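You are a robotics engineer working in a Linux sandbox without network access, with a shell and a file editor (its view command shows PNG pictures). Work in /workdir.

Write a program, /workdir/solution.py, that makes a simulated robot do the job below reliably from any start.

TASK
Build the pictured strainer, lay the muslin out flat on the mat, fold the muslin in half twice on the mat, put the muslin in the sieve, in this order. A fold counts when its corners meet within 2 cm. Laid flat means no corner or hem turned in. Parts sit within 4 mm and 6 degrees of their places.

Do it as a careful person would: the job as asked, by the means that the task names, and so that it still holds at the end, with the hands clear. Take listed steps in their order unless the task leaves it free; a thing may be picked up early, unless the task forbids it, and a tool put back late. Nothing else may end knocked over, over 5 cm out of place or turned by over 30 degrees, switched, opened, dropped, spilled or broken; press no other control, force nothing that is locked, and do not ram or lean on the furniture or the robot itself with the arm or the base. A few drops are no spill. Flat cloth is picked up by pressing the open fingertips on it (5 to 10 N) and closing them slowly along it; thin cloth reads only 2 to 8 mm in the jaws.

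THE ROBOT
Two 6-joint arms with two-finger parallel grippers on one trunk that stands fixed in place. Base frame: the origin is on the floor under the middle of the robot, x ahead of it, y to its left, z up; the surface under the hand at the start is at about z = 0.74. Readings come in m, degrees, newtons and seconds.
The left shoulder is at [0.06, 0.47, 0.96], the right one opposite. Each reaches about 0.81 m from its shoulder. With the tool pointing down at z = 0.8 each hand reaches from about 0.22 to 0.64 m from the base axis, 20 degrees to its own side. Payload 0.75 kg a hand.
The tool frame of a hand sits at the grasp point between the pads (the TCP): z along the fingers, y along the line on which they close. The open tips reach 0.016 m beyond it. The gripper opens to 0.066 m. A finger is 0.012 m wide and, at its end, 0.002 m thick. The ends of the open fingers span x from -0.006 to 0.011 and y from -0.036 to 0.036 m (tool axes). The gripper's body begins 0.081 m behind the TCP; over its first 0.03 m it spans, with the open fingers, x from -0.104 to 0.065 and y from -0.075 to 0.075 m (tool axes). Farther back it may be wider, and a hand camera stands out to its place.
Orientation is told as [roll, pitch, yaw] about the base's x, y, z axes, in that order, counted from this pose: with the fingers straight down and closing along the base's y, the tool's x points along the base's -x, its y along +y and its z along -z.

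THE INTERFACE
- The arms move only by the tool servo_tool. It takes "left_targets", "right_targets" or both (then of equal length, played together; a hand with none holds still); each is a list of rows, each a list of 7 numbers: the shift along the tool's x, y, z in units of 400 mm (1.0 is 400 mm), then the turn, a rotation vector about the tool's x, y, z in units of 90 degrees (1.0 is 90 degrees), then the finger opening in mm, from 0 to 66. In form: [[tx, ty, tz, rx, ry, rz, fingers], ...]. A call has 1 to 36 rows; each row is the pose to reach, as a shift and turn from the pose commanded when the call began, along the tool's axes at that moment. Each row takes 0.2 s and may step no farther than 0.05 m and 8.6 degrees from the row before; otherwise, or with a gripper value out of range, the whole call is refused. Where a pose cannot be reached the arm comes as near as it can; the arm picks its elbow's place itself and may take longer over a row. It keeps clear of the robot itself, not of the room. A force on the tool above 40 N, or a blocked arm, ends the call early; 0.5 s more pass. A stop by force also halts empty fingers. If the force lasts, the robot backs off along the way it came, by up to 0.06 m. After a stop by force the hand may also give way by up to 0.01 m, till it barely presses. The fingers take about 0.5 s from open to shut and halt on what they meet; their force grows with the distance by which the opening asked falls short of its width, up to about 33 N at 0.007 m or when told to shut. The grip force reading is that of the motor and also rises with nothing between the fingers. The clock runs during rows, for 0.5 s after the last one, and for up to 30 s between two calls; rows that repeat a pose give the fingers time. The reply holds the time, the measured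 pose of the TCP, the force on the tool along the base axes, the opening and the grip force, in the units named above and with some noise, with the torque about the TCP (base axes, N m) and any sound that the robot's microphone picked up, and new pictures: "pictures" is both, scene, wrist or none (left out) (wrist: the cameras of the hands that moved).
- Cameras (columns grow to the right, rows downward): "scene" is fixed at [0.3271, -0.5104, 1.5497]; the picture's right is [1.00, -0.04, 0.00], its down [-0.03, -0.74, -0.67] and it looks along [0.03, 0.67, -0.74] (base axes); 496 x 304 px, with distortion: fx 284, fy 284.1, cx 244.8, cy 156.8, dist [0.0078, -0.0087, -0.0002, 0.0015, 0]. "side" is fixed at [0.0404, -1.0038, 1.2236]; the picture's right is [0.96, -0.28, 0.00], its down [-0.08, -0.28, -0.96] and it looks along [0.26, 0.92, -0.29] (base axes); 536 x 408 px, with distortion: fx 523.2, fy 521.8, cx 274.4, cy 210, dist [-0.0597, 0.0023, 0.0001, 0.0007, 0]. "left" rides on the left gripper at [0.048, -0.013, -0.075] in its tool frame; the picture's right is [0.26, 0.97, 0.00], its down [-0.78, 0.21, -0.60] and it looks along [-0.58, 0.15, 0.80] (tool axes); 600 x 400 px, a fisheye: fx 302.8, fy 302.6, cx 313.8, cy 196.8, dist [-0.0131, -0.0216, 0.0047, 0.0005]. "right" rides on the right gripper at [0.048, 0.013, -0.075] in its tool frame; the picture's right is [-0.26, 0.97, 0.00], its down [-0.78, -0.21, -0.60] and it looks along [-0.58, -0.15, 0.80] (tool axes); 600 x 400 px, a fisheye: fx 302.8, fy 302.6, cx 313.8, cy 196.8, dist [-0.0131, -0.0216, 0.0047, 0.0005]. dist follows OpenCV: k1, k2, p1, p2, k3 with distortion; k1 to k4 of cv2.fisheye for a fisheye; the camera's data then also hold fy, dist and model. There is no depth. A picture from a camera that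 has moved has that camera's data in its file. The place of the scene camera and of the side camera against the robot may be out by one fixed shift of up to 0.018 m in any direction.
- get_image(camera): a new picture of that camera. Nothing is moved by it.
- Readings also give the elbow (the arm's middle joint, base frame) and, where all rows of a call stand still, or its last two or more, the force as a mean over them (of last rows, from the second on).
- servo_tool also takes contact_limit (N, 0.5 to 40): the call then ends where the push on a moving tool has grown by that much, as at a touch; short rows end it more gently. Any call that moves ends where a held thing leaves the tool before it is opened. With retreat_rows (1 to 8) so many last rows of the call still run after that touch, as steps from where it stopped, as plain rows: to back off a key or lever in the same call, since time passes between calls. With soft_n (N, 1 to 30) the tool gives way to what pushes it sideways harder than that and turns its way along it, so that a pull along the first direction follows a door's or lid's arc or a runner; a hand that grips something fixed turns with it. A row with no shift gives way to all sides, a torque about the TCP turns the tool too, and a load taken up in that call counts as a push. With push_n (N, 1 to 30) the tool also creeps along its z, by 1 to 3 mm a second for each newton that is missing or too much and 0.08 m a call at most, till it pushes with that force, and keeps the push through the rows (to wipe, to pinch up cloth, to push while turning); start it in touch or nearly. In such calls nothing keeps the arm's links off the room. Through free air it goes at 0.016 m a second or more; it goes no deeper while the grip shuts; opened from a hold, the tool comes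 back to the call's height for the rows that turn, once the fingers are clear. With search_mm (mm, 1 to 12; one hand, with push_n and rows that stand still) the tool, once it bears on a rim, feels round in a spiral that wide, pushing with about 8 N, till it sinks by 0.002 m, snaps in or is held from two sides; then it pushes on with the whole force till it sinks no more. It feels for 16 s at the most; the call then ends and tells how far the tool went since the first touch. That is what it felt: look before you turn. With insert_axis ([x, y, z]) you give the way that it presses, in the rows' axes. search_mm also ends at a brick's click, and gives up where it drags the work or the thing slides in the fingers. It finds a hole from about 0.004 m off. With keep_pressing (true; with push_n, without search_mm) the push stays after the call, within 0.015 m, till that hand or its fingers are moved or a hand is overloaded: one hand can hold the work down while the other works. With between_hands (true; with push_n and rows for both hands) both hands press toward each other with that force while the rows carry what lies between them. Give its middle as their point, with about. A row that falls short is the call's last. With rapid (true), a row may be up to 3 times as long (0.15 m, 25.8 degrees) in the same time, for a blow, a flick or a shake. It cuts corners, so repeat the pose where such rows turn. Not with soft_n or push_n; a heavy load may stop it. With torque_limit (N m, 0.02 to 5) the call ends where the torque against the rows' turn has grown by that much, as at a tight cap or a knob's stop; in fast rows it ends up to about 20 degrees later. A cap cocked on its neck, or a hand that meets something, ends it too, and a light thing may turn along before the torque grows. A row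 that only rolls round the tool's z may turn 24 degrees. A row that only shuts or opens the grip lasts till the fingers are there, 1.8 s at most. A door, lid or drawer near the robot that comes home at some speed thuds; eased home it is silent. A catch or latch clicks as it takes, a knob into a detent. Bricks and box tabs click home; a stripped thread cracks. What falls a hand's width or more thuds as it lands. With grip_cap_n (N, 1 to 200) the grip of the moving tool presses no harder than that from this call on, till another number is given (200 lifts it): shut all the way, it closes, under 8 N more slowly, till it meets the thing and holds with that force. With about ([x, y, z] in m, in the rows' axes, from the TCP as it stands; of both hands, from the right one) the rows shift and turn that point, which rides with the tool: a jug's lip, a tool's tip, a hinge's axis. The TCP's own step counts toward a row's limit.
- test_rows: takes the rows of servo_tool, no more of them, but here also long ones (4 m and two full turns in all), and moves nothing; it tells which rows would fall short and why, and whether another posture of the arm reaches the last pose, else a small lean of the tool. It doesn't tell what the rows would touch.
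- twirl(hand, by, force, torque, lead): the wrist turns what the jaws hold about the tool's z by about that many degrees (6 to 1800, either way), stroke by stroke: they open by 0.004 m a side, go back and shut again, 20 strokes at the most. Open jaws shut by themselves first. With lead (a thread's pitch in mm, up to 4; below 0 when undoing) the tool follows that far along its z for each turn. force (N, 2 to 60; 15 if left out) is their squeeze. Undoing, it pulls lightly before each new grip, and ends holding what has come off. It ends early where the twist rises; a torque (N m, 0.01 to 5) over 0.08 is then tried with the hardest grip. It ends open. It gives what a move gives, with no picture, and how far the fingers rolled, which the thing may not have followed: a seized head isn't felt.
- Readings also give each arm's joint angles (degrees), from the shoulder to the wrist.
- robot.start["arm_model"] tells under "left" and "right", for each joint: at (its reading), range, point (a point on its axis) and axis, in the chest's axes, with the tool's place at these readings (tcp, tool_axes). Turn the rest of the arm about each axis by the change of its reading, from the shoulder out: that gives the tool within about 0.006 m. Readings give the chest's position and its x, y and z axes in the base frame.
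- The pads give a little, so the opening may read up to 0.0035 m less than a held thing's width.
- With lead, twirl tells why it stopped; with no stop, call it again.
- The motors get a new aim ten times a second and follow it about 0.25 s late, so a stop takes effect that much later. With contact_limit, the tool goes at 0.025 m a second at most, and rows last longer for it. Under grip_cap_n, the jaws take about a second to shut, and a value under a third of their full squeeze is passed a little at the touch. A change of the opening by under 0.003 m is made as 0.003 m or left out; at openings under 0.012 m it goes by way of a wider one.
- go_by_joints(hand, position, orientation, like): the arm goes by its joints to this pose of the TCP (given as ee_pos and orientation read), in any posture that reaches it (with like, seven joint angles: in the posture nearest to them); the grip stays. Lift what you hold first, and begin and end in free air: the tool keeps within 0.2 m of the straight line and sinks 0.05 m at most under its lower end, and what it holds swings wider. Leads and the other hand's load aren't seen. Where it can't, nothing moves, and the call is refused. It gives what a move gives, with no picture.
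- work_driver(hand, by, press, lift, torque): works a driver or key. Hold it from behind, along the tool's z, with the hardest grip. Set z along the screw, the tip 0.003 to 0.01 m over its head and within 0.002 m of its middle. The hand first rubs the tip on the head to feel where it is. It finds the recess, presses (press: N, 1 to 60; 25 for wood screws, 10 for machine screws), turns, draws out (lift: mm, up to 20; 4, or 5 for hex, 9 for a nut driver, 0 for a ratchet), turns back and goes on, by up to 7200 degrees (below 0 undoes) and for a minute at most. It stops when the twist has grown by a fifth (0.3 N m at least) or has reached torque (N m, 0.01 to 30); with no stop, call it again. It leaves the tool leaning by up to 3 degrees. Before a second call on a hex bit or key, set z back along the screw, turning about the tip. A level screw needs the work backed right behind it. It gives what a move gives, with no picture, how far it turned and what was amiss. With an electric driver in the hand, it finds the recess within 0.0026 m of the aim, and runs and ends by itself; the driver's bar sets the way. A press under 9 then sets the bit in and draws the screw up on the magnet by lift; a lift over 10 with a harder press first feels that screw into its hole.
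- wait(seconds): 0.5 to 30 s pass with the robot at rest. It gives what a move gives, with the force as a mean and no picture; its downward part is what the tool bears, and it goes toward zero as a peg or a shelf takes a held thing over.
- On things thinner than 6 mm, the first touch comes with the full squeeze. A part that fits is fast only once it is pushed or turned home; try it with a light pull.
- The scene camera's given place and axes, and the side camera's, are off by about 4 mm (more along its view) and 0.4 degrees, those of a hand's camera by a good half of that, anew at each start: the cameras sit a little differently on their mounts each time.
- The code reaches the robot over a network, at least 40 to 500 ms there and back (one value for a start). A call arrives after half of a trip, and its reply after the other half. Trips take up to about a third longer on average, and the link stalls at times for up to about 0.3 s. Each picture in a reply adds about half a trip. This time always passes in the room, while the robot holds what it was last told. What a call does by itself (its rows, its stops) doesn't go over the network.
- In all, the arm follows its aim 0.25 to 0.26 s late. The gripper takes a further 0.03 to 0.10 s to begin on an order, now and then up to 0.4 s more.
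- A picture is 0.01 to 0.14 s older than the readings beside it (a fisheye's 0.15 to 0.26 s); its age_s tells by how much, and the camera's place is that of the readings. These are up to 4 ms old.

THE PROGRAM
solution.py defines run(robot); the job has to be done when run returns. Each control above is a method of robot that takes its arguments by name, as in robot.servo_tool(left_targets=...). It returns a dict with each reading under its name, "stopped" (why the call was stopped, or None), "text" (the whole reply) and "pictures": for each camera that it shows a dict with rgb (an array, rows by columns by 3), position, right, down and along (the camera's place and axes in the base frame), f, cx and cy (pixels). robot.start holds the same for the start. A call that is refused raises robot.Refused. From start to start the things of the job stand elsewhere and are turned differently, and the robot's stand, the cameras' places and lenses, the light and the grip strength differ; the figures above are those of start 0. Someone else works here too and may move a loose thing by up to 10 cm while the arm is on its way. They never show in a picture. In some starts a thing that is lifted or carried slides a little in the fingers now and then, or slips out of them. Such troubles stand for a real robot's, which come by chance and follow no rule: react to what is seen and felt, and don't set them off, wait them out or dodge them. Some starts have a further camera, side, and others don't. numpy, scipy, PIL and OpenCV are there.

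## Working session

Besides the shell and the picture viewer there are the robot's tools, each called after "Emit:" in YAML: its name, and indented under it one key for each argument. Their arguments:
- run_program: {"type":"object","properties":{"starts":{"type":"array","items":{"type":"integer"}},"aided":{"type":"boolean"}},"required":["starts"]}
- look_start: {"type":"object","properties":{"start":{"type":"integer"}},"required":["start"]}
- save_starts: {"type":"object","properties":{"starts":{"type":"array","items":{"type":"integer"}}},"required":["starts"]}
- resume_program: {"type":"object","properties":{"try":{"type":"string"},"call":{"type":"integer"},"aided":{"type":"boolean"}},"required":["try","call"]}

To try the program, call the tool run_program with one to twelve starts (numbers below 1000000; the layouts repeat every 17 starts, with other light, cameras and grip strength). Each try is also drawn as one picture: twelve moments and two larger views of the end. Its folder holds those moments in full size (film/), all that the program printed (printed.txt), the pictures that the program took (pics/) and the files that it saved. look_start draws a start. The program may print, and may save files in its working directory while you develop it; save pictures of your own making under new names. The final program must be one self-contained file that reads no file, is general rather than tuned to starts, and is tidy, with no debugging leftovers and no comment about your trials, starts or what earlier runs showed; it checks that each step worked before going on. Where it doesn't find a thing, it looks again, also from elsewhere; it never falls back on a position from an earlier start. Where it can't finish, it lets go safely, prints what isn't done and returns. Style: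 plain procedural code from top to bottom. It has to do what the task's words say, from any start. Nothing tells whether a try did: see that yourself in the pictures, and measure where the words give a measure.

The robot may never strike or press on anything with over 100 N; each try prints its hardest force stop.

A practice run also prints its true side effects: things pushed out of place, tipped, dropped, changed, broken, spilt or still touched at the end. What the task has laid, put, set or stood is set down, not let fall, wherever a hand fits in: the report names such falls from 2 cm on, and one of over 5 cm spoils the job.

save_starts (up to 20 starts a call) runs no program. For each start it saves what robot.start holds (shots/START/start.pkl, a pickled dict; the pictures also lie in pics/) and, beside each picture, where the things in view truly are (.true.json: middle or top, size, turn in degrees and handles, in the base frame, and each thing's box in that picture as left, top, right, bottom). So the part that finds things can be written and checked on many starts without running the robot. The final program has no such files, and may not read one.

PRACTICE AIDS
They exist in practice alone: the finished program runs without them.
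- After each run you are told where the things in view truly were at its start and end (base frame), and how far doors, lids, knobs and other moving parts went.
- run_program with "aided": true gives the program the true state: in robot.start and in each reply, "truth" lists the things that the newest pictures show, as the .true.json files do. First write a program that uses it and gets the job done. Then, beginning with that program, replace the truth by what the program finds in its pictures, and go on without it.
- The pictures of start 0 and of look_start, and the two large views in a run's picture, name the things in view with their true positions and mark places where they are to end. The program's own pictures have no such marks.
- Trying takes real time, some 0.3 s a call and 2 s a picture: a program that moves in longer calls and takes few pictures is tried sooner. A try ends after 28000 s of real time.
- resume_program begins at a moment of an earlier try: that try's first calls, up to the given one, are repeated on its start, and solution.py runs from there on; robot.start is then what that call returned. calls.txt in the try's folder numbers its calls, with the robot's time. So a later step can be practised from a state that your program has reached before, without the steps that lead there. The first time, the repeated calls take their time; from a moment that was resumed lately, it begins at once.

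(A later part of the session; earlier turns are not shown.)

Emit:
run_program:
  starts: [75,76,77,78,79,80,81,82,83,84,85,86]
  aided: true

```text
start 75: the program ran to its end; ended at 999 s after 353 calls; force stops 0; side effects: none; picture: runs/043_start75/film.png
truly, at the start (base frame, m): strainer base middle [0.304, 0.397, 0.748], turned -94.0 degrees; drip dish middle [0.576, 0.545, 0.76], turned -90.0 degrees; catch can middle [0.494, 0.58, 0.774], turned -90.0 degrees; strainer post middle [0.51, 0.695, 0.81], turned -90.0 degrees; strainer post middle [0.51, 0.65, 0.81], turned -90.0 degrees; strainer post middle [0.57, 0.695, 0.81], turned -90.0 degrees; strainer post middle [0.57, 0.65, 0.81], turned -90.0 degrees; tin hopper middle [0.308, 0.692, 0.784], turned -86.0 degrees; sieve middle [0.514, 0.369, 0.757], turned -96.0 degrees; muslin middle [0.555, -0.253, 0.754], its own corners [[0.544, -0.183, 0.741], [0.49, -0.228, 0.741], [0.584, -0.291, 0.767], [0.629, -0.221, 0.741]], 22% lying open; mat top [0.42, 0.081, 0.744], turned -88.0 degrees; sieve top [0.514, 0.369, 0.744], turned -96.0 degrees; mat middle [0.42, 0.081, 0.742], turned -88.0 degrees; hopper board middle [0.308, 0.692, 0.772], turned -86.0 degrees
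truly, at the end (base frame, m): strainer base middle [0.304, 0.397, 0.748], turned -94.0 degrees; drip dish middle [0.305, 0.398, 0.756], turned -88.0 degrees; catch can middle [0.305, 0.397, 0.774], turned -86.0 degrees; strainer post middle [0.251, 0.506, 0.806], turned -67.0 degrees; strainer post middle [0.238, 0.296, 0.806], turned -82.0 degrees; strainer post middle [0.371, 0.5, 0.806], turned -79.0 degrees; strainer post middle [0.357, 0.288, 0.806], turned -79.0 degrees; tin hopper middle [0.304, 0.397, 0.836], turned -94.0 degrees; sieve middle [0.303, 0.397, 0.876], turned -93.0 degrees; muslin middle [0.464, 0.134, 0.749], its own corners [[0.45, 0.203, 0.748], [0.449, 0.199, 0.745], [0.462, 0.224, 0.755], [0.455, 0.221, 0.745]], 28% lying open; mat top [0.42, 0.082, 0.744], turned -88.0 degrees; sieve top [0.303, 0.397, 0.863], turned -93.0 degrees; mat middle [0.42, 0.082, 0.742], turned -88.0 degrees
wall 2720 cpu 60 [353 999.4] Not done: lay the muslin out flat; fold it in half twice; put it in the sieve

start 76: the program ran to its end; ended at 826 s after 272 calls; force stops 0; side effects: none; picture: runs/043_start76/film.png
truly, at the start (base frame, m): strainer base middle [0.311, 0.392, 0.748], turned -99.0 degrees; drip dish middle [0.596, 0.557, 0.76], turned -85.0 degrees; catch can middle [0.511, 0.585, 0.774], turned -85.0 degrees; strainer post middle [0.518, 0.701, 0.81], turned -85.0 degrees; strainer post middle [0.522, 0.656, 0.81], turned -85.0 degrees; strainer post middle [0.578, 0.706, 0.81], turned -85.0 degrees; strainer post middle [0.582, 0.661, 0.81], turned -85.0 degrees; tin hopper middle [0.318, 0.679, 0.784], turned -96.0 degrees; sieve middle [0.545, 0.365, 0.757], turned -104.0 degrees; muslin middle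 [0.555, -0.253, 0.754], its own corners [[0.544, -0.183, 0.741], [0.49, -0.228, 0.741], [0.584, -0.291, 0.767], [0.629, -0.221, 0.741]], 22% lying open; mat top [0.381, 0.051, 0.744], turned -83.0 degrees; sieve top [0.545, 0.365, 0.744], turned -104.0 degrees; mat middle [0.381, 0.051, 0.742], turned -83.0 degrees
truly, at the end (base frame, m): strainer base middle [0.312, 0.392, 0.748], turned -99.0 degrees; drip dish middle [0.313, 0.391, 0.756], turned -80.0 degrees; catch can middle [0.312, 0.392, 0.774], turned -82.0 degrees; strainer post middle [0.236, 0.297, 0.806], turned -85.0 degrees; strainer post middle [0.269, 0.506, 0.806], turned -86.0 degrees; strainer post middle [0.355, 0.278, 0.806], turned -87.0 degrees; strainer post middle [0.388, 0.487, 0.806], turned -86.0 degrees; tin hopper middle [0.313, 0.393, 0.836], turned -99.0 degrees; sieve middle [0.313, 0.392, 0.876], turned -99.0 degrees; muslin middle [0.301, 0.386, 0.868], its own corners [[0.254, 0.446, 0.864], [0.266, 0.451, 0.864], [0.273, 0.459, 0.864], [0.265, 0.453, 0.864]], 26% lying open; mat top [0.373, 0.036, 0.744], turned -82.0 degrees; sieve top [0.313, 0.392, 0.863], turned -99.0 degrees; mat middle [0.373, 0.036, 0.742], turned -82.0 degrees
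wall 2027 cpu 48 [272 826.1] Done.

start 77: the program ran to its end; ended at 1134 s after 373 calls; force stops 0; side effects: none; picture: runs/043_start77/film.png
truly, at the start (base frame, m): strainer base middle [0.334, 0.371, 0.748], turned -91.0 degrees; drip dish middle [0.575, 0.546, 0.76], turned -89.0 degrees; catch can middle [0.492, 0.58, 0.774], turned -89.0 degrees; strainer post middle [0.507, 0.695, 0.81], turned -89.0 degrees; strainer post middle [0.507, 0.65, 0.81], turned -89.0 degrees; strainer post middle [0.567, 0.696, 0.81], turned -89.0 degrees; strainer post middle [0.567, 0.651, 0.81], turned -89.0 degrees; tin hopper middle [0.324, 0.645, 0.784], turned -79.0 degrees; sieve middle [0.54, 0.351, 0.757], turned -93.0 degrees; muslin middle [0.555, -0.253, 0.754], its own corners [[0.544, -0.183, 0.741], [0.49, -0.228, 0.741], [0.584, -0.291, 0.767], [0.629, -0.221, 0.741]], 22% lying open; mat top [0.424, 0.059, 0.744], turned -97.0 degrees; sieve top [0.54, 0.351, 0.744], turned -93.0 degrees; hopper board middle [0.324, 0.645, 0.772], turned -79.0 degrees; mat middle [0.424, 0.059, 0.742], turned -97.0 degrees; yellow t-shirt middle [0.542, 0.881, 0.773], its own corners (two of the hem, then the upper outer ends) [[0.557, 0.925, 0.741], [0.562, 0.87, 0.741], [0.561, 0.782, 0.741], [0.491, 0.926, 0.741]], the middle of its top edge [0.54, 0.851, 0.797], 19% lying open
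truly, at the end (base frame, m): strainer base middle [0.334, 0.371, 0.748], turned -91.0 degrees; drip dish middle [0.335, 0.371, 0.756], turned -82.0 degrees; catch can middle [0.336, 0.372, 0.774], turned -87.0 degrees; strainer post middle [0.276, 0.478, 0.806], turned -92.0 degrees; strainer post middle [0.273, 0.266, 0.806], turned -89.0 degrees; strainer post middle [0.393, 0.265, 0.806], turned -89.0 degrees; strainer post middle [0.395, 0.477, 0.806], turned -89.0 degrees; tin hopper middle [0.334, 0.371, 0.836], turned -91.0 degrees; sieve middle [0.333, 0.369, 0.876], turned -90.0 degrees; muslin middle [0.325, 0.361, 0.871], its own corners [[0.274, 0.411, 0.867], [0.297, 0.388, 0.873], [0.287, 0.428, 0.864], [0.281, 0.405, 0.867]], 23% lying open; mat top [0.424, 0.059, 0.744], turned -97.0 degrees; sieve top [0.333, 0.369, 0.863], turned -90.0 degrees; mat middle [0.424, 0.059, 0.742], turned -97.0 degrees; hopper board middle [0.324, 0.645, 0.772], turned -79.0 degrees
wall 2933 cpu 72 [373 1133.6] Done.

start 78: the program ran to its end; ended at 1037 s after 383 calls; force stops 0; side effects: none; picture: runs/043_start78/film.png
truly, at the start (base frame, m): strainer base middle [0.316, 0.353, 0.748], turned -96.0 degrees; drip dish middle [0.576, 0.545, 0.76], turned -90.0 degrees; catch can middle [0.494, 0.58, 0.774], turned -90.0 degrees; strainer post middle [0.51, 0.695, 0.81], turned -90.0 degrees; strainer post middle [0.51, 0.65, 0.81], turned -90.0 degrees; strainer post middle [0.57, 0.695, 0.81], turned -90.0 degrees; strainer post middle [0.57, 0.65, 0.81], turned -90.0 degrees; tin hopper middle [0.343, 0.636, 0.784], turned -88.0 degrees; sieve middle [0.588, 0.359, 0.757], turned -87.0 degrees; muslin middle [0.555,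 -0.253, 0.754], its own corners [[0.544, -0.183, 0.741], [0.49, -0.228, 0.741], [0.584, -0.291, 0.767], [0.629, -0.221, 0.741]], 22% lying open; mat top [0.388, 0.019, 0.744], turned -101.0 degrees; sieve top [0.588, 0.359, 0.744], turned -87.0 degrees; mat middle [0.388, 0.019, 0.742], turned -101.0 degrees; hopper board middle [0.343, 0.636, 0.772], turned -88.0 degrees; leg board middle [0.54, 0.61, 0.75], turned -90.0 degrees
truly, at the end (base frame, m): strainer base middle [0.316, 0.353, 0.748], turned -96.0 degrees; drip dish middle [0.317, 0.353, 0.756], turned -82.0 degrees; catch can middle [0.317, 0.353, 0.774], turned -86.0 degrees; strainer post middle [0.267, 0.465, 0.806], turned -96.0 degrees; strainer post middle [0.246, 0.254, 0.806], turned -91.0 degrees; strainer post middle [0.387, 0.453, 0.806], turned -89.0 degrees; strainer post middle [0.365, 0.242, 0.806], turned -92.0 degrees; tin hopper middle [0.317, 0.352, 0.836], turned -96.0 degrees; sieve middle [0.318, 0.353, 0.876], turned -96.0 degrees; muslin middle [0.384, 0.02, 0.755], its own corners [[0.408, 0.024, 0.748], [0.356, 0.133, 0.745], [0.317, -0.066, 0.752], [0.426, -0.099, 0.752]], 35% lying open; mat top [0.387, 0.016, 0.744], turned -102.0 degrees; sieve top [0.318, 0.353, 0.863], turned -96.0 degrees; hopper board middle [0.343, 0.636, 0.772], turned -88.0 degrees; mat middle [0.387, 0.016, 0.742], turned -102.0 degrees
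wall 2884 cpu 60 [383 1037.4] Not done: lay the muslin out flat; fold it in half twice; put it in the sieve

start 79: the program ran to its end; ended at 835 s after 298 calls; force stops 0; side effects: none; picture: runs/043_start79/film.png
truly, at the start (base frame, m): strainer base middle [0.317, 0.343, 0.748], turned -87.0 degrees; drip dish middle [0.597, 0.551, 0.76], turned -85.0 degrees; catch can middle [0.512, 0.578, 0.774], turned -85.0 degrees; strainer post middle [0.517, 0.694, 0.81], turned -85.0 degrees; strainer post middle [0.522, 0.649, 0.81], turned -85.0 degrees; strainer post middle [0.577, 0.7, 0.81], turned -85.0 degrees; strainer post middle [0.581, 0.655, 0.81], turned -85.0 degrees; tin hopper middle [0.341, 0.636, 0.784], turned -94.0 degrees; sieve middle [0.539, 0.364, 0.757], turned -79.0 degrees; muslin middle [0.555, -0.253, 0.754], its own corners [[0.544, -0.183, 0.741], [0.49, -0.228, 0.741], [0.584, -0.291, 0.767], [0.629, -0.221, 0.741]], 22% lying open; mat top [0.423, 0.035, 0.744], turned -88.0 degrees; sieve top [0.539, 0.364, 0.744], turned -79.0 degrees; mat middle [0.423, 0.035, 0.742], turned -88.0 degrees; hopper board middle [0.341, 0.636, 0.772], turned -94.0 degrees; yellow t-shirt middle [0.542, 0.881, 0.773], its own corners (two of the hem, then the upper outer ends) [[0.557, 0.925, 0.741], [0.562, 0.87, 0.741], [0.561, 0.782, 0.741], [0.491, 0.926, 0.741]], the middle of its top edge [0.54, 0.851, 0.797], 19% lying open
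truly, at the end (base frame, m): strainer base middle [0.318, 0.343, 0.748], turned -87.0 degrees; drip dish middle [0.319, 0.342, 0.756], turned -80.0 degrees; catch can middle [0.319, 0.344, 0.774], turned -83.0 degrees; strainer post middle [0.263, 0.234, 0.806], turned -72.0 degrees; strainer post middle [0.252, 0.447, 0.806], turned -72.0 degrees; strainer post middle [0.383, 0.24, 0.806], turned -102.0 degrees; strainer post middle [0.372, 0.453, 0.806], turned -71.0 degrees; tin hopper middle [0.318, 0.343, 0.836], turned -87.0 degrees; sieve middle [0.318, 0.342, 0.876], turned -87.0 degrees; muslin middle [0.309, 0.331, 0.868], its own corners [[0.27, 0.396, 0.867], [0.262, 0.394, 0.868], [0.256, 0.387, 0.867], [0.264, 0.388, 0.866]], 26% lying open; mat top [0.423, 0.036, 0.744], turned -88.0 degrees; sieve top [0.318, 0.342, 0.863], turned -87.0 degrees; hopper board middle [0.341, 0.636, 0.772], turned -94.0 degrees; mat middle [0.423, 0.036, 0.742], turned -88.0 degrees
wall 2265 cpu 46 [298 835.3] Done.

start 80: the program ran to its end; ended at 1188 s after 410 calls; force stops 0; side effects: none; picture: runs/043_start80/film.png
truly, at the start (base frame, m): strainer base middle [0.32, 0.392, 0.748], turned -89.0 degrees; drip dish middle [0.57, 0.553, 0.76], turned -90.0 degrees; catch can middle [0.488, 0.588, 0.774], turned -90.0 degrees; strainer post middle [0.504, 0.703, 0.81], turned -90.0 degrees; strainer post middle [0.504, 0.658, 0.81], turned -90.0 degrees; strainer post middle [0.564, 0.703, 0.81], turned -90.0 degrees; strainer post middle [0.564, 0.658, 0.81], turned -90.0 degrees; tin hopper middle [0.338, 0.663, 0.784], turned -88.0 degrees; sieve middle [0.56, 0.37, 0.757], turned -89.0 degrees; muslin middle [0.555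, -0.253, 0.754], its own corners [[0.544, -0.183, 0.741], [0.49, -0.228, 0.741], [0.584, -0.291, 0.767], [0.629, -0.221, 0.741]], 22% lying open; mat top [0.439, 0.06, 0.744], turned -70.0 degrees; sieve top [0.56, 0.37, 0.744], turned -89.0 degrees; mat middle [0.439, 0.06, 0.742], turned -70.0 degrees; hopper board middle [0.338, 0.663, 0.772], turned -88.0 degrees; yellow t-shirt middle [0.542, 0.881, 0.773], its own corners (two of the hem, then the upper outer ends) [[0.557, 0.925, 0.741], [0.562, 0.87, 0.741], [0.561, 0.782, 0.741], [0.491, 0.926, 0.741]], the middle of its top edge [0.54, 0.851, 0.797], 19% lying open
truly, at the end (base frame, m): strainer base middle [0.32, 0.392, 0.748], turned -89.0 degrees; drip dish middle [0.321, 0.392, 0.756], turned -90.0 degrees; catch can middle [0.32, 0.392, 0.774], turned -89.0 degrees; strainer post middle [0.259, 0.497, 0.806], turned -90.0 degrees; strainer post middle [0.261, 0.286, 0.806], turned -85.0 degrees; strainer post middle [0.379, 0.499, 0.806], turned -89.0 degrees; strainer post middle [0.381, 0.287, 0.806], turned -92.0 degrees; tin hopper middle [0.321, 0.392, 0.836], turned -89.0 degrees; sieve middle [0.32, 0.393, 0.876], turned -89.0 degrees; muslin middle [0.318, 0.388, 0.869], its own corners [[0.27, 0.444, 0.875], [0.256, 0.442, 0.873], [0.264, 0.438, 0.867], [0.276, 0.451, 0.863]], 26% lying open; mat top [0.434, 0.054, 0.744], turned -70.0 degrees; sieve top [0.32, 0.393, 0.863], turned -89.0 degrees; mat middle [0.434, 0.054, 0.742], turned -70.0 degrees; hopper board middle [0.338, 0.663, 0.772], turned -88.0 degrees
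wall 3609 cpu 59 [410 1187.5] Done.

start 81: the program ran to its end; ended at 742 s after 273 calls; force stops 0; side effects: none; picture: runs/043_start81/film.png
truly, at the start (base frame, m): strainer base middle [0.315, 0.342, 0.748], turned -91.0 degrees; drip dish middle [0.577, 0.543, 0.76], turned -91.0 degrees; catch can middle [0.495, 0.579, 0.774], turned -91.0 degrees; strainer post middle [0.513, 0.694, 0.81], turned -91.0 degrees; strainer post middle [0.512, 0.649, 0.81], turned -91.0 degrees; strainer post middle [0.573, 0.693, 0.81], turned -91.0 degrees; strainer post middle [0.572, 0.648, 0.81], turned -91.0 degrees; tin hopper middle [0.316, 0.659, 0.784], turned -83.0 degrees; sieve middle [0.575, 0.348, 0.757], turned -87.0 degrees; muslin middle [0.555, -0.253, 0.754], its own corners [[0.544, -0.183, 0.741], [0.49, -0.228, 0.741], [0.584, -0.291, 0.767], [0.629, -0.221, 0.741]], 22% lying open; mat top [0.403, 0.031, 0.744], turned -98.0 degrees; sieve top [0.575, 0.348, 0.744], turned -87.0 degrees; mat middle [0.403, 0.031, 0.742], turned -98.0 degrees; hopper board middle [0.316, 0.659, 0.772], turned -83.0 degrees; leg board middle [0.542, 0.608, 0.75], turned -91.0 degrees
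truly, at the end (base frame, m): strainer base middle [0.315, 0.342, 0.748], turned -91.0 degrees; drip dish middle [0.315, 0.342, 0.756], turned -88.0 degrees; catch can middle [0.315, 0.343, 0.774], turned -88.0 degrees; strainer post middle [0.257, 0.449, 0.806], turned -91.0 degrees; strainer post middle [0.253, 0.237, 0.806], turned -97.0 degrees; strainer post middle [0.377, 0.447, 0.806], turned -75.0 degrees; strainer post middle [0.373, 0.234, 0.806], turned -72.0 degrees; tin hopper middle [0.315, 0.341, 0.836], turned -91.0 degrees; sieve middle [0.314, 0.341, 0.876], turned -91.0 degrees; muslin middle [0.308, 0.332, 0.867], its own corners [[0.252, 0.389, 0.87], [0.253, 0.384, 0.869], [0.255, 0.384, 0.865], [0.252, 0.384, 0.864]], 24% lying open; mat top [0.396, 0.02, 0.744], turned -98.0 degrees; sieve top [0.314, 0.341, 0.863], turned -91.0 degrees; hopper board middle [0.316, 0.659, 0.772], turned -83.0 degrees; mat middle [0.396, 0.02, 0.742], turned -98.0 degrees
wall 1932 cpu 50 [273 742.0] Done.

start 82: the program ran to its end; ended at 791 s after 288 calls; force stops 0; side effects: none; picture: runs/043_start82/film.png
truly, at the start (base frame, m): strainer base middle [0.327, 0.362, 0.748], turned -87.0 degrees; drip dish middle [0.574, 0.537, 0.76], turned -90.0 degrees; catch can middle [0.492, 0.571, 0.774], turned -90.0 degrees; strainer post middle [0.507, 0.686, 0.81], turned -90.0 degrees; strainer post middle [0.507, 0.641, 0.81], turned -90.0 degrees; strainer post middle [0.567, 0.687, 0.81], turned -90.0 degrees; strainer post middle [0.567, 0.642, 0.81], turned -90.0 degrees; tin hopper middle [0.341, 0.628, 0.784], turned -91.0 degrees; sieve middle [0.58, 0.375, 0.757], turned -86.0 degrees; muslin middle [0.555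, -0.253, 0.754], its own corners [[0.544, -0.183, 0.741], [0.49, -0.228, 0.741], [0.584, -0.291, 0.767], [0.629, -0.221, 0.741]], 22% lying open; mat top [0.408, 0.027, 0.744], turned -69.0 degrees; sieve top [0.58, 0.375, 0.744], turned -86.0 degrees; mat middle [0.408, 0.027, 0.742], turned -69.0 degrees; hopper board middle [0.341, 0.628, 0.772], turned -91.0 degrees
truly, at the end (base frame, m): strainer base middle [0.327, 0.362, 0.748], turned -87.0 degrees; drip dish middle [0.328, 0.363, 0.756], turned -91.0 degrees; catch can middle [0.328, 0.362, 0.774], turned -88.0 degrees; strainer post middle [0.263, 0.465, 0.806], turned -92.0 degrees; strainer post middle [0.272, 0.253, 0.806], turned -89.0 degrees; strainer post middle [0.382, 0.471, 0.806], turned -91.0 degrees; strainer post middle [0.393, 0.259, 0.806], turned -87.0 degrees; tin hopper middle [0.328, 0.361, 0.836], turned -87.0 degrees; sieve middle [0.329, 0.359, 0.876], turned -88.0 degrees; muslin middle [0.315, 0.357, 0.869], its own corners [[0.265, 0.405, 0.865], [0.274, 0.413, 0.871], [0.264, 0.412, 0.865], [0.27, 0.412, 0.864]], 24% lying open; mat top [0.408, 0.027, 0.744], turned -70.0 degrees; sieve top [0.329, 0.359, 0.863], turned -88.0 degrees; hopper board middle [0.341, 0.628, 0.772], turned -91.0 degrees; mat middle [0.408, 0.027, 0.742], turned -70.0 degrees
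wall 2209 cpu 47 [288 791.0] Done.

start 83: the program ran to its end; ended at 967 s after 361 calls; force stops 0; side effects: none; picture: runs/043_start83/film.png
truly, at the start (base frame, m): strainer base middle [0.298, 0.375, 0.748], turned -90.0 degrees; drip dish middle [0.572, 0.547, 0.76], turned -94.0 degrees; catch can middle [0.492, 0.588, 0.774], turned -94.0 degrees; strainer post middle [0.515, 0.701, 0.81], turned -94.0 degrees; strainer post middle [0.512, 0.656, 0.81], turned -94.0 degrees; strainer post middle [0.575, 0.698, 0.81], turned -94.0 degrees; strainer post middle [0.572, 0.653, 0.81], turned -94.0 degrees; tin hopper middle [0.327, 0.644, 0.784], turned -88.0 degrees; sieve middle [0.576, 0.348, 0.757], turned -93.0 degrees; muslin middle [0.555, -0.253, 0.754], its own corners [[0.544, -0.183, 0.741], [0.49, -0.228, 0.741], [0.584, -0.291, 0.767], [0.629, -0.221, 0.741]], 22% lying open; mat top [0.409, 0.026, 0.744], turned -83.0 degrees; sieve top [0.576, 0.348, 0.744], turned -93.0 degrees; mat middle [0.409, 0.026, 0.742], turned -83.0 degrees; hopper board middle [0.327, 0.644, 0.772], turned -88.0 degrees; leg board middle [0.54, 0.615, 0.75], turned -94.0 degrees
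truly, at the end (base frame, m): strainer base middle [0.298, 0.375, 0.748], turned -90.0 degrees; drip dish middle [0.299, 0.374, 0.756], turned -93.0 degrees; catch can middle [0.299, 0.374, 0.774], turned -94.0 degrees; strainer post middle [0.239, 0.48, 0.806], turned -104.0 degrees; strainer post middle [0.238, 0.269, 0.806], turned -105.0 degrees; strainer post middle [0.359, 0.481, 0.806], turned -102.0 degrees; strainer post middle [0.358, 0.269, 0.806], turned -106.0 degrees; tin hopper middle [0.298, 0.376, 0.836], turned -90.0 degrees; sieve middle [0.298, 0.376, 0.876], turned -90.0 degrees; muslin middle [0.432, 0.011, 0.748], its own corners [[0.405, 0.149, 0.745], [0.365, -0.063, 0.756], [0.446, -0.148, 0.745], [0.328, 0.05, 0.745]], 53% lying open; mat top [0.403, 0.013, 0.744], turned -83.0 degrees; sieve top [0.298, 0.376, 0.863], turned -90.0 degrees; hopper board middle [0.327, 0.644, 0.772], turned -88.0 degrees; mat middle [0.403, 0.013, 0.742], turned -83.0 degrees
wall 2547 cpu 51 [361 966.6] Not done: lay the muslin out flat; fold it in half twice; put it in the sieve

start 84: the program ran to its end; ended at 1153 s after 349 calls; force stops 0; side effects: none; picture: runs/043_start84/film.png
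truly, at the start (base frame, m): strainer base middle [0.327, 0.392, 0.748], turned -84.0 degrees; drip dish middle [0.583, 0.535, 0.76], turned -94.0 degrees; catch can middle [0.504, 0.576, 0.774], turned -94.0 degrees; strainer post middle [0.528, 0.69, 0.81], turned -94.0 degrees; strainer post middle [0.525, 0.645, 0.81], turned -94.0 degrees; strainer post middle [0.588, 0.685, 0.81], turned -94.0 degrees; strainer post middle [0.585, 0.64, 0.81], turned -94.0 degrees; tin hopper middle [0.331, 0.672, 0.784], turned -85.0 degrees; sieve middle [0.546, 0.359, 0.757], turned -88.0 degrees; muslin middle [0.555, -0.253, 0.754], its own corners [[0.544, -0.183, 0.741], [0.49, -0.228, 0.741], [0.584, -0.291, 0.767], [0.629, -0.221, 0.741]], 22% lying open; mat top [0.433, 0.051, 0.744], turned -97.0 degrees; sieve top [0.546, 0.359, 0.744], turned -88.0 degrees; mat middle [0.433, 0.051, 0.742], turned -97.0 degrees
truly, at the end (base frame, m): strainer base middle [0.327, 0.392, 0.748], turned -84.0 degrees; drip dish middle [0.327, 0.392, 0.756], turned -96.0 degrees; catch can middle [0.329, 0.392, 0.774], turned -95.0 degrees; strainer post middle [0.256, 0.491, 0.806], turned -93.0 degrees; strainer post middle [0.278, 0.28, 0.806], turned -94.0 degrees; strainer post middle [0.376, 0.503, 0.806], turned -94.0 degrees; strainer post middle [0.398, 0.293, 0.806], turned -94.0 degrees; tin hopper middle [0.327, 0.391, 0.836], turned -84.0 degrees; sieve middle [0.329, 0.391, 0.876], turned -83.0 degrees; muslin middle [0.47, 0.116, 0.749], its own corners [[0.477, 0.216, 0.748], [0.459, 0.165, 0.744], [0.471, 0.181, 0.745], [0.479, 0.208, 0.742]], 29% lying open; mat top [0.43, 0.048, 0.744], turned -96.0 degrees; sieve top [0.329, 0.391, 0.863], turned -83.0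 degrees; mat middle [0.43, 0.048, 0.742], turned -96.0 degrees; hopper board middle [0.331, 0.672, 0.772], turned -85.0 degrees
wall 2958 cpu 61 [349 1152.4] Not done: lay the muslin out flat; fold it in half twice; put it in the sieve

start 85: the program ran to its end; ended at 947 s after 348 calls; force stops 0; side effects: none; picture: runs/043_start85/film.png
truly, at the start (base frame, m): strainer base middle [0.334, 0.348, 0.748], turned -89.0 degrees; drip dish middle [0.591, 0.543, 0.76], turned -85.0 degrees; catch can middle [0.506, 0.57, 0.774], turned -85.0 degrees; strainer post middle [0.512, 0.686, 0.81], turned -85.0 degrees; strainer post middle [0.516, 0.642, 0.81], turned -85.0 degrees; strainer post middle [0.572, 0.692, 0.81], turned -85.0 degrees; strainer post middle [0.576, 0.647, 0.81], turned -85.0 degrees; tin hopper middle [0.332, 0.662, 0.784], turned -89.0 degrees; sieve middle [0.544, 0.367, 0.757], turned -97.0 degrees; muslin middle [0.555, -0.253, 0.754], its own corners [[0.544, -0.183, 0.741], [0.49, -0.228, 0.741], [0.584, -0.291, 0.767], [0.629, -0.221, 0.741]], 22% lying open; mat top [0.409, 0.009, 0.744], turned -74.0 degrees; sieve top [0.544, 0.367, 0.744], turned -97.0 degrees; mat middle [0.409, 0.009, 0.742], turned -74.0 degrees; hopper board middle [0.332, 0.662, 0.772], turned -89.0 degrees
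truly, at the end (base frame, m): strainer base middle [0.334, 0.348, 0.748], turned -89.0 degrees; drip dish middle [0.334, 0.348, 0.756], turned -82.0 degrees; catch can middle [0.335, 0.349, 0.774], turned -80.0 degrees; strainer post middle [0.276, 0.241, 0.806], turned -72.0 degrees; strainer post middle [0.271, 0.452, 0.806], turned -74.0 degrees; strainer post middle [0.396, 0.243, 0.806], turned -92.0 degrees; strainer post middle [0.391, 0.456, 0.806], turned -73.0 degrees; tin hopper middle [0.334, 0.348, 0.836], turned -89.0 degrees; sieve middle [0.334, 0.348, 0.876], turned -89.0 degrees; muslin middle [0.324, 0.338, 0.871], its own corners [[0.27, 0.394, 0.866], [0.27, 0.401, 0.863], [0.274, 0.384, 0.863], [0.274, 0.384, 0.864]], 25% lying open; mat top [0.406, 0.005, 0.744], turned -73.0 degrees; sieve top [0.334, 0.348, 0.863], turned -89.0 degrees; hopper board middle [0.333, 0.662, 0.772], turned -89.0 degrees
wall 2894 cpu 52 [348 946.5] Done.

start 86: the program ran to its end; ended at 997 s after 315 calls; force stops 0; side effects: none; picture: runs/043_start86/film.png
truly, at the start (base frame, m): strainer base middle [0.338, 0.353, 0.748], turned -87.0 degrees; drip dish middle [0.583, 0.548, 0.76], turned -91.0 degrees; catch can middle [0.502, 0.585, 0.774], turned -91.0 degrees; strainer post middle [0.521, 0.7, 0.81], turned -91.0 degrees; strainer post middle [0.52, 0.655, 0.81], turned -91.0 degrees; strainer post middle [0.581, 0.699, 0.81], turned -91.0 degrees; strainer post middle [0.58, 0.654, 0.81], turned -91.0 degrees; tin hopper middle [0.335, 0.661, 0.784], turned -85.0 degrees; sieve middle [0.57, 0.355, 0.757], turned -97.0 degrees; muslin middle [0.555, -0.253, 0.754], its own corners [[0.544, -0.183, 0.741], [0.49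, -0.228, 0.741], [0.584, -0.291, 0.767], [0.629, -0.221, 0.741]], 22% lying open; mat top [0.404, 0.049, 0.744], turned -87.0 degrees; sieve top [0.57, 0.355, 0.744], turned -97.0 degrees; mat middle [0.404, 0.049, 0.742], turned -87.0 degrees; hopper board middle [0.335, 0.661, 0.772], turned -85.0 degrees; yellow t-shirt middle [0.542, 0.881, 0.773], its own corners (two of the hem, then the upper outer ends) [[0.557, 0.925, 0.741], [0.562, 0.87, 0.741], [0.561, 0.782, 0.741], [0.491, 0.926, 0.741]], the middle of its top edge [0.54, 0.851, 0.797], 19% lying open
truly, at the end (base frame, m): strainer base middle [0.338, 0.353, 0.748], turned -87.0 degrees; drip dish middle [0.339, 0.353, 0.756], turned -91.0 degrees; catch can middle [0.34, 0.351, 0.774], turned -90.0 degrees; strainer post middle [0.273, 0.455, 0.806], turned -95.0 degrees; strainer post middle [0.285, 0.243, 0.806], turned -91.0 degrees; strainer post middle [0.393, 0.462, 0.806], turned -91.0 degrees; strainer post middle [0.404, 0.25, 0.806], turned -91.0 degrees; tin hopper middle [0.34, 0.353, 0.836], turned -87.0 degrees; sieve middle [0.341, 0.353, 0.876], turned -88.0 degrees; muslin middle [0.331, 0.343, 0.869], its own corners [[0.285, 0.404, 0.864], [0.284, 0.393, 0.865], [0.285, 0.395, 0.864], [0.277, 0.395, 0.887]], 26% lying open; mat top [0.405, 0.047, 0.744], turned -87.0 degrees; sieve top [0.341, 0.353, 0.863], turned -88.0 degrees; mat middle [0.405, 0.047, 0.742], turned -87.0 degrees; hopper board middle [0.335, 0.661, 0.772], turned -85.0 degrees
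wall 2762 cpu 51 [315 996.7] Done.
```

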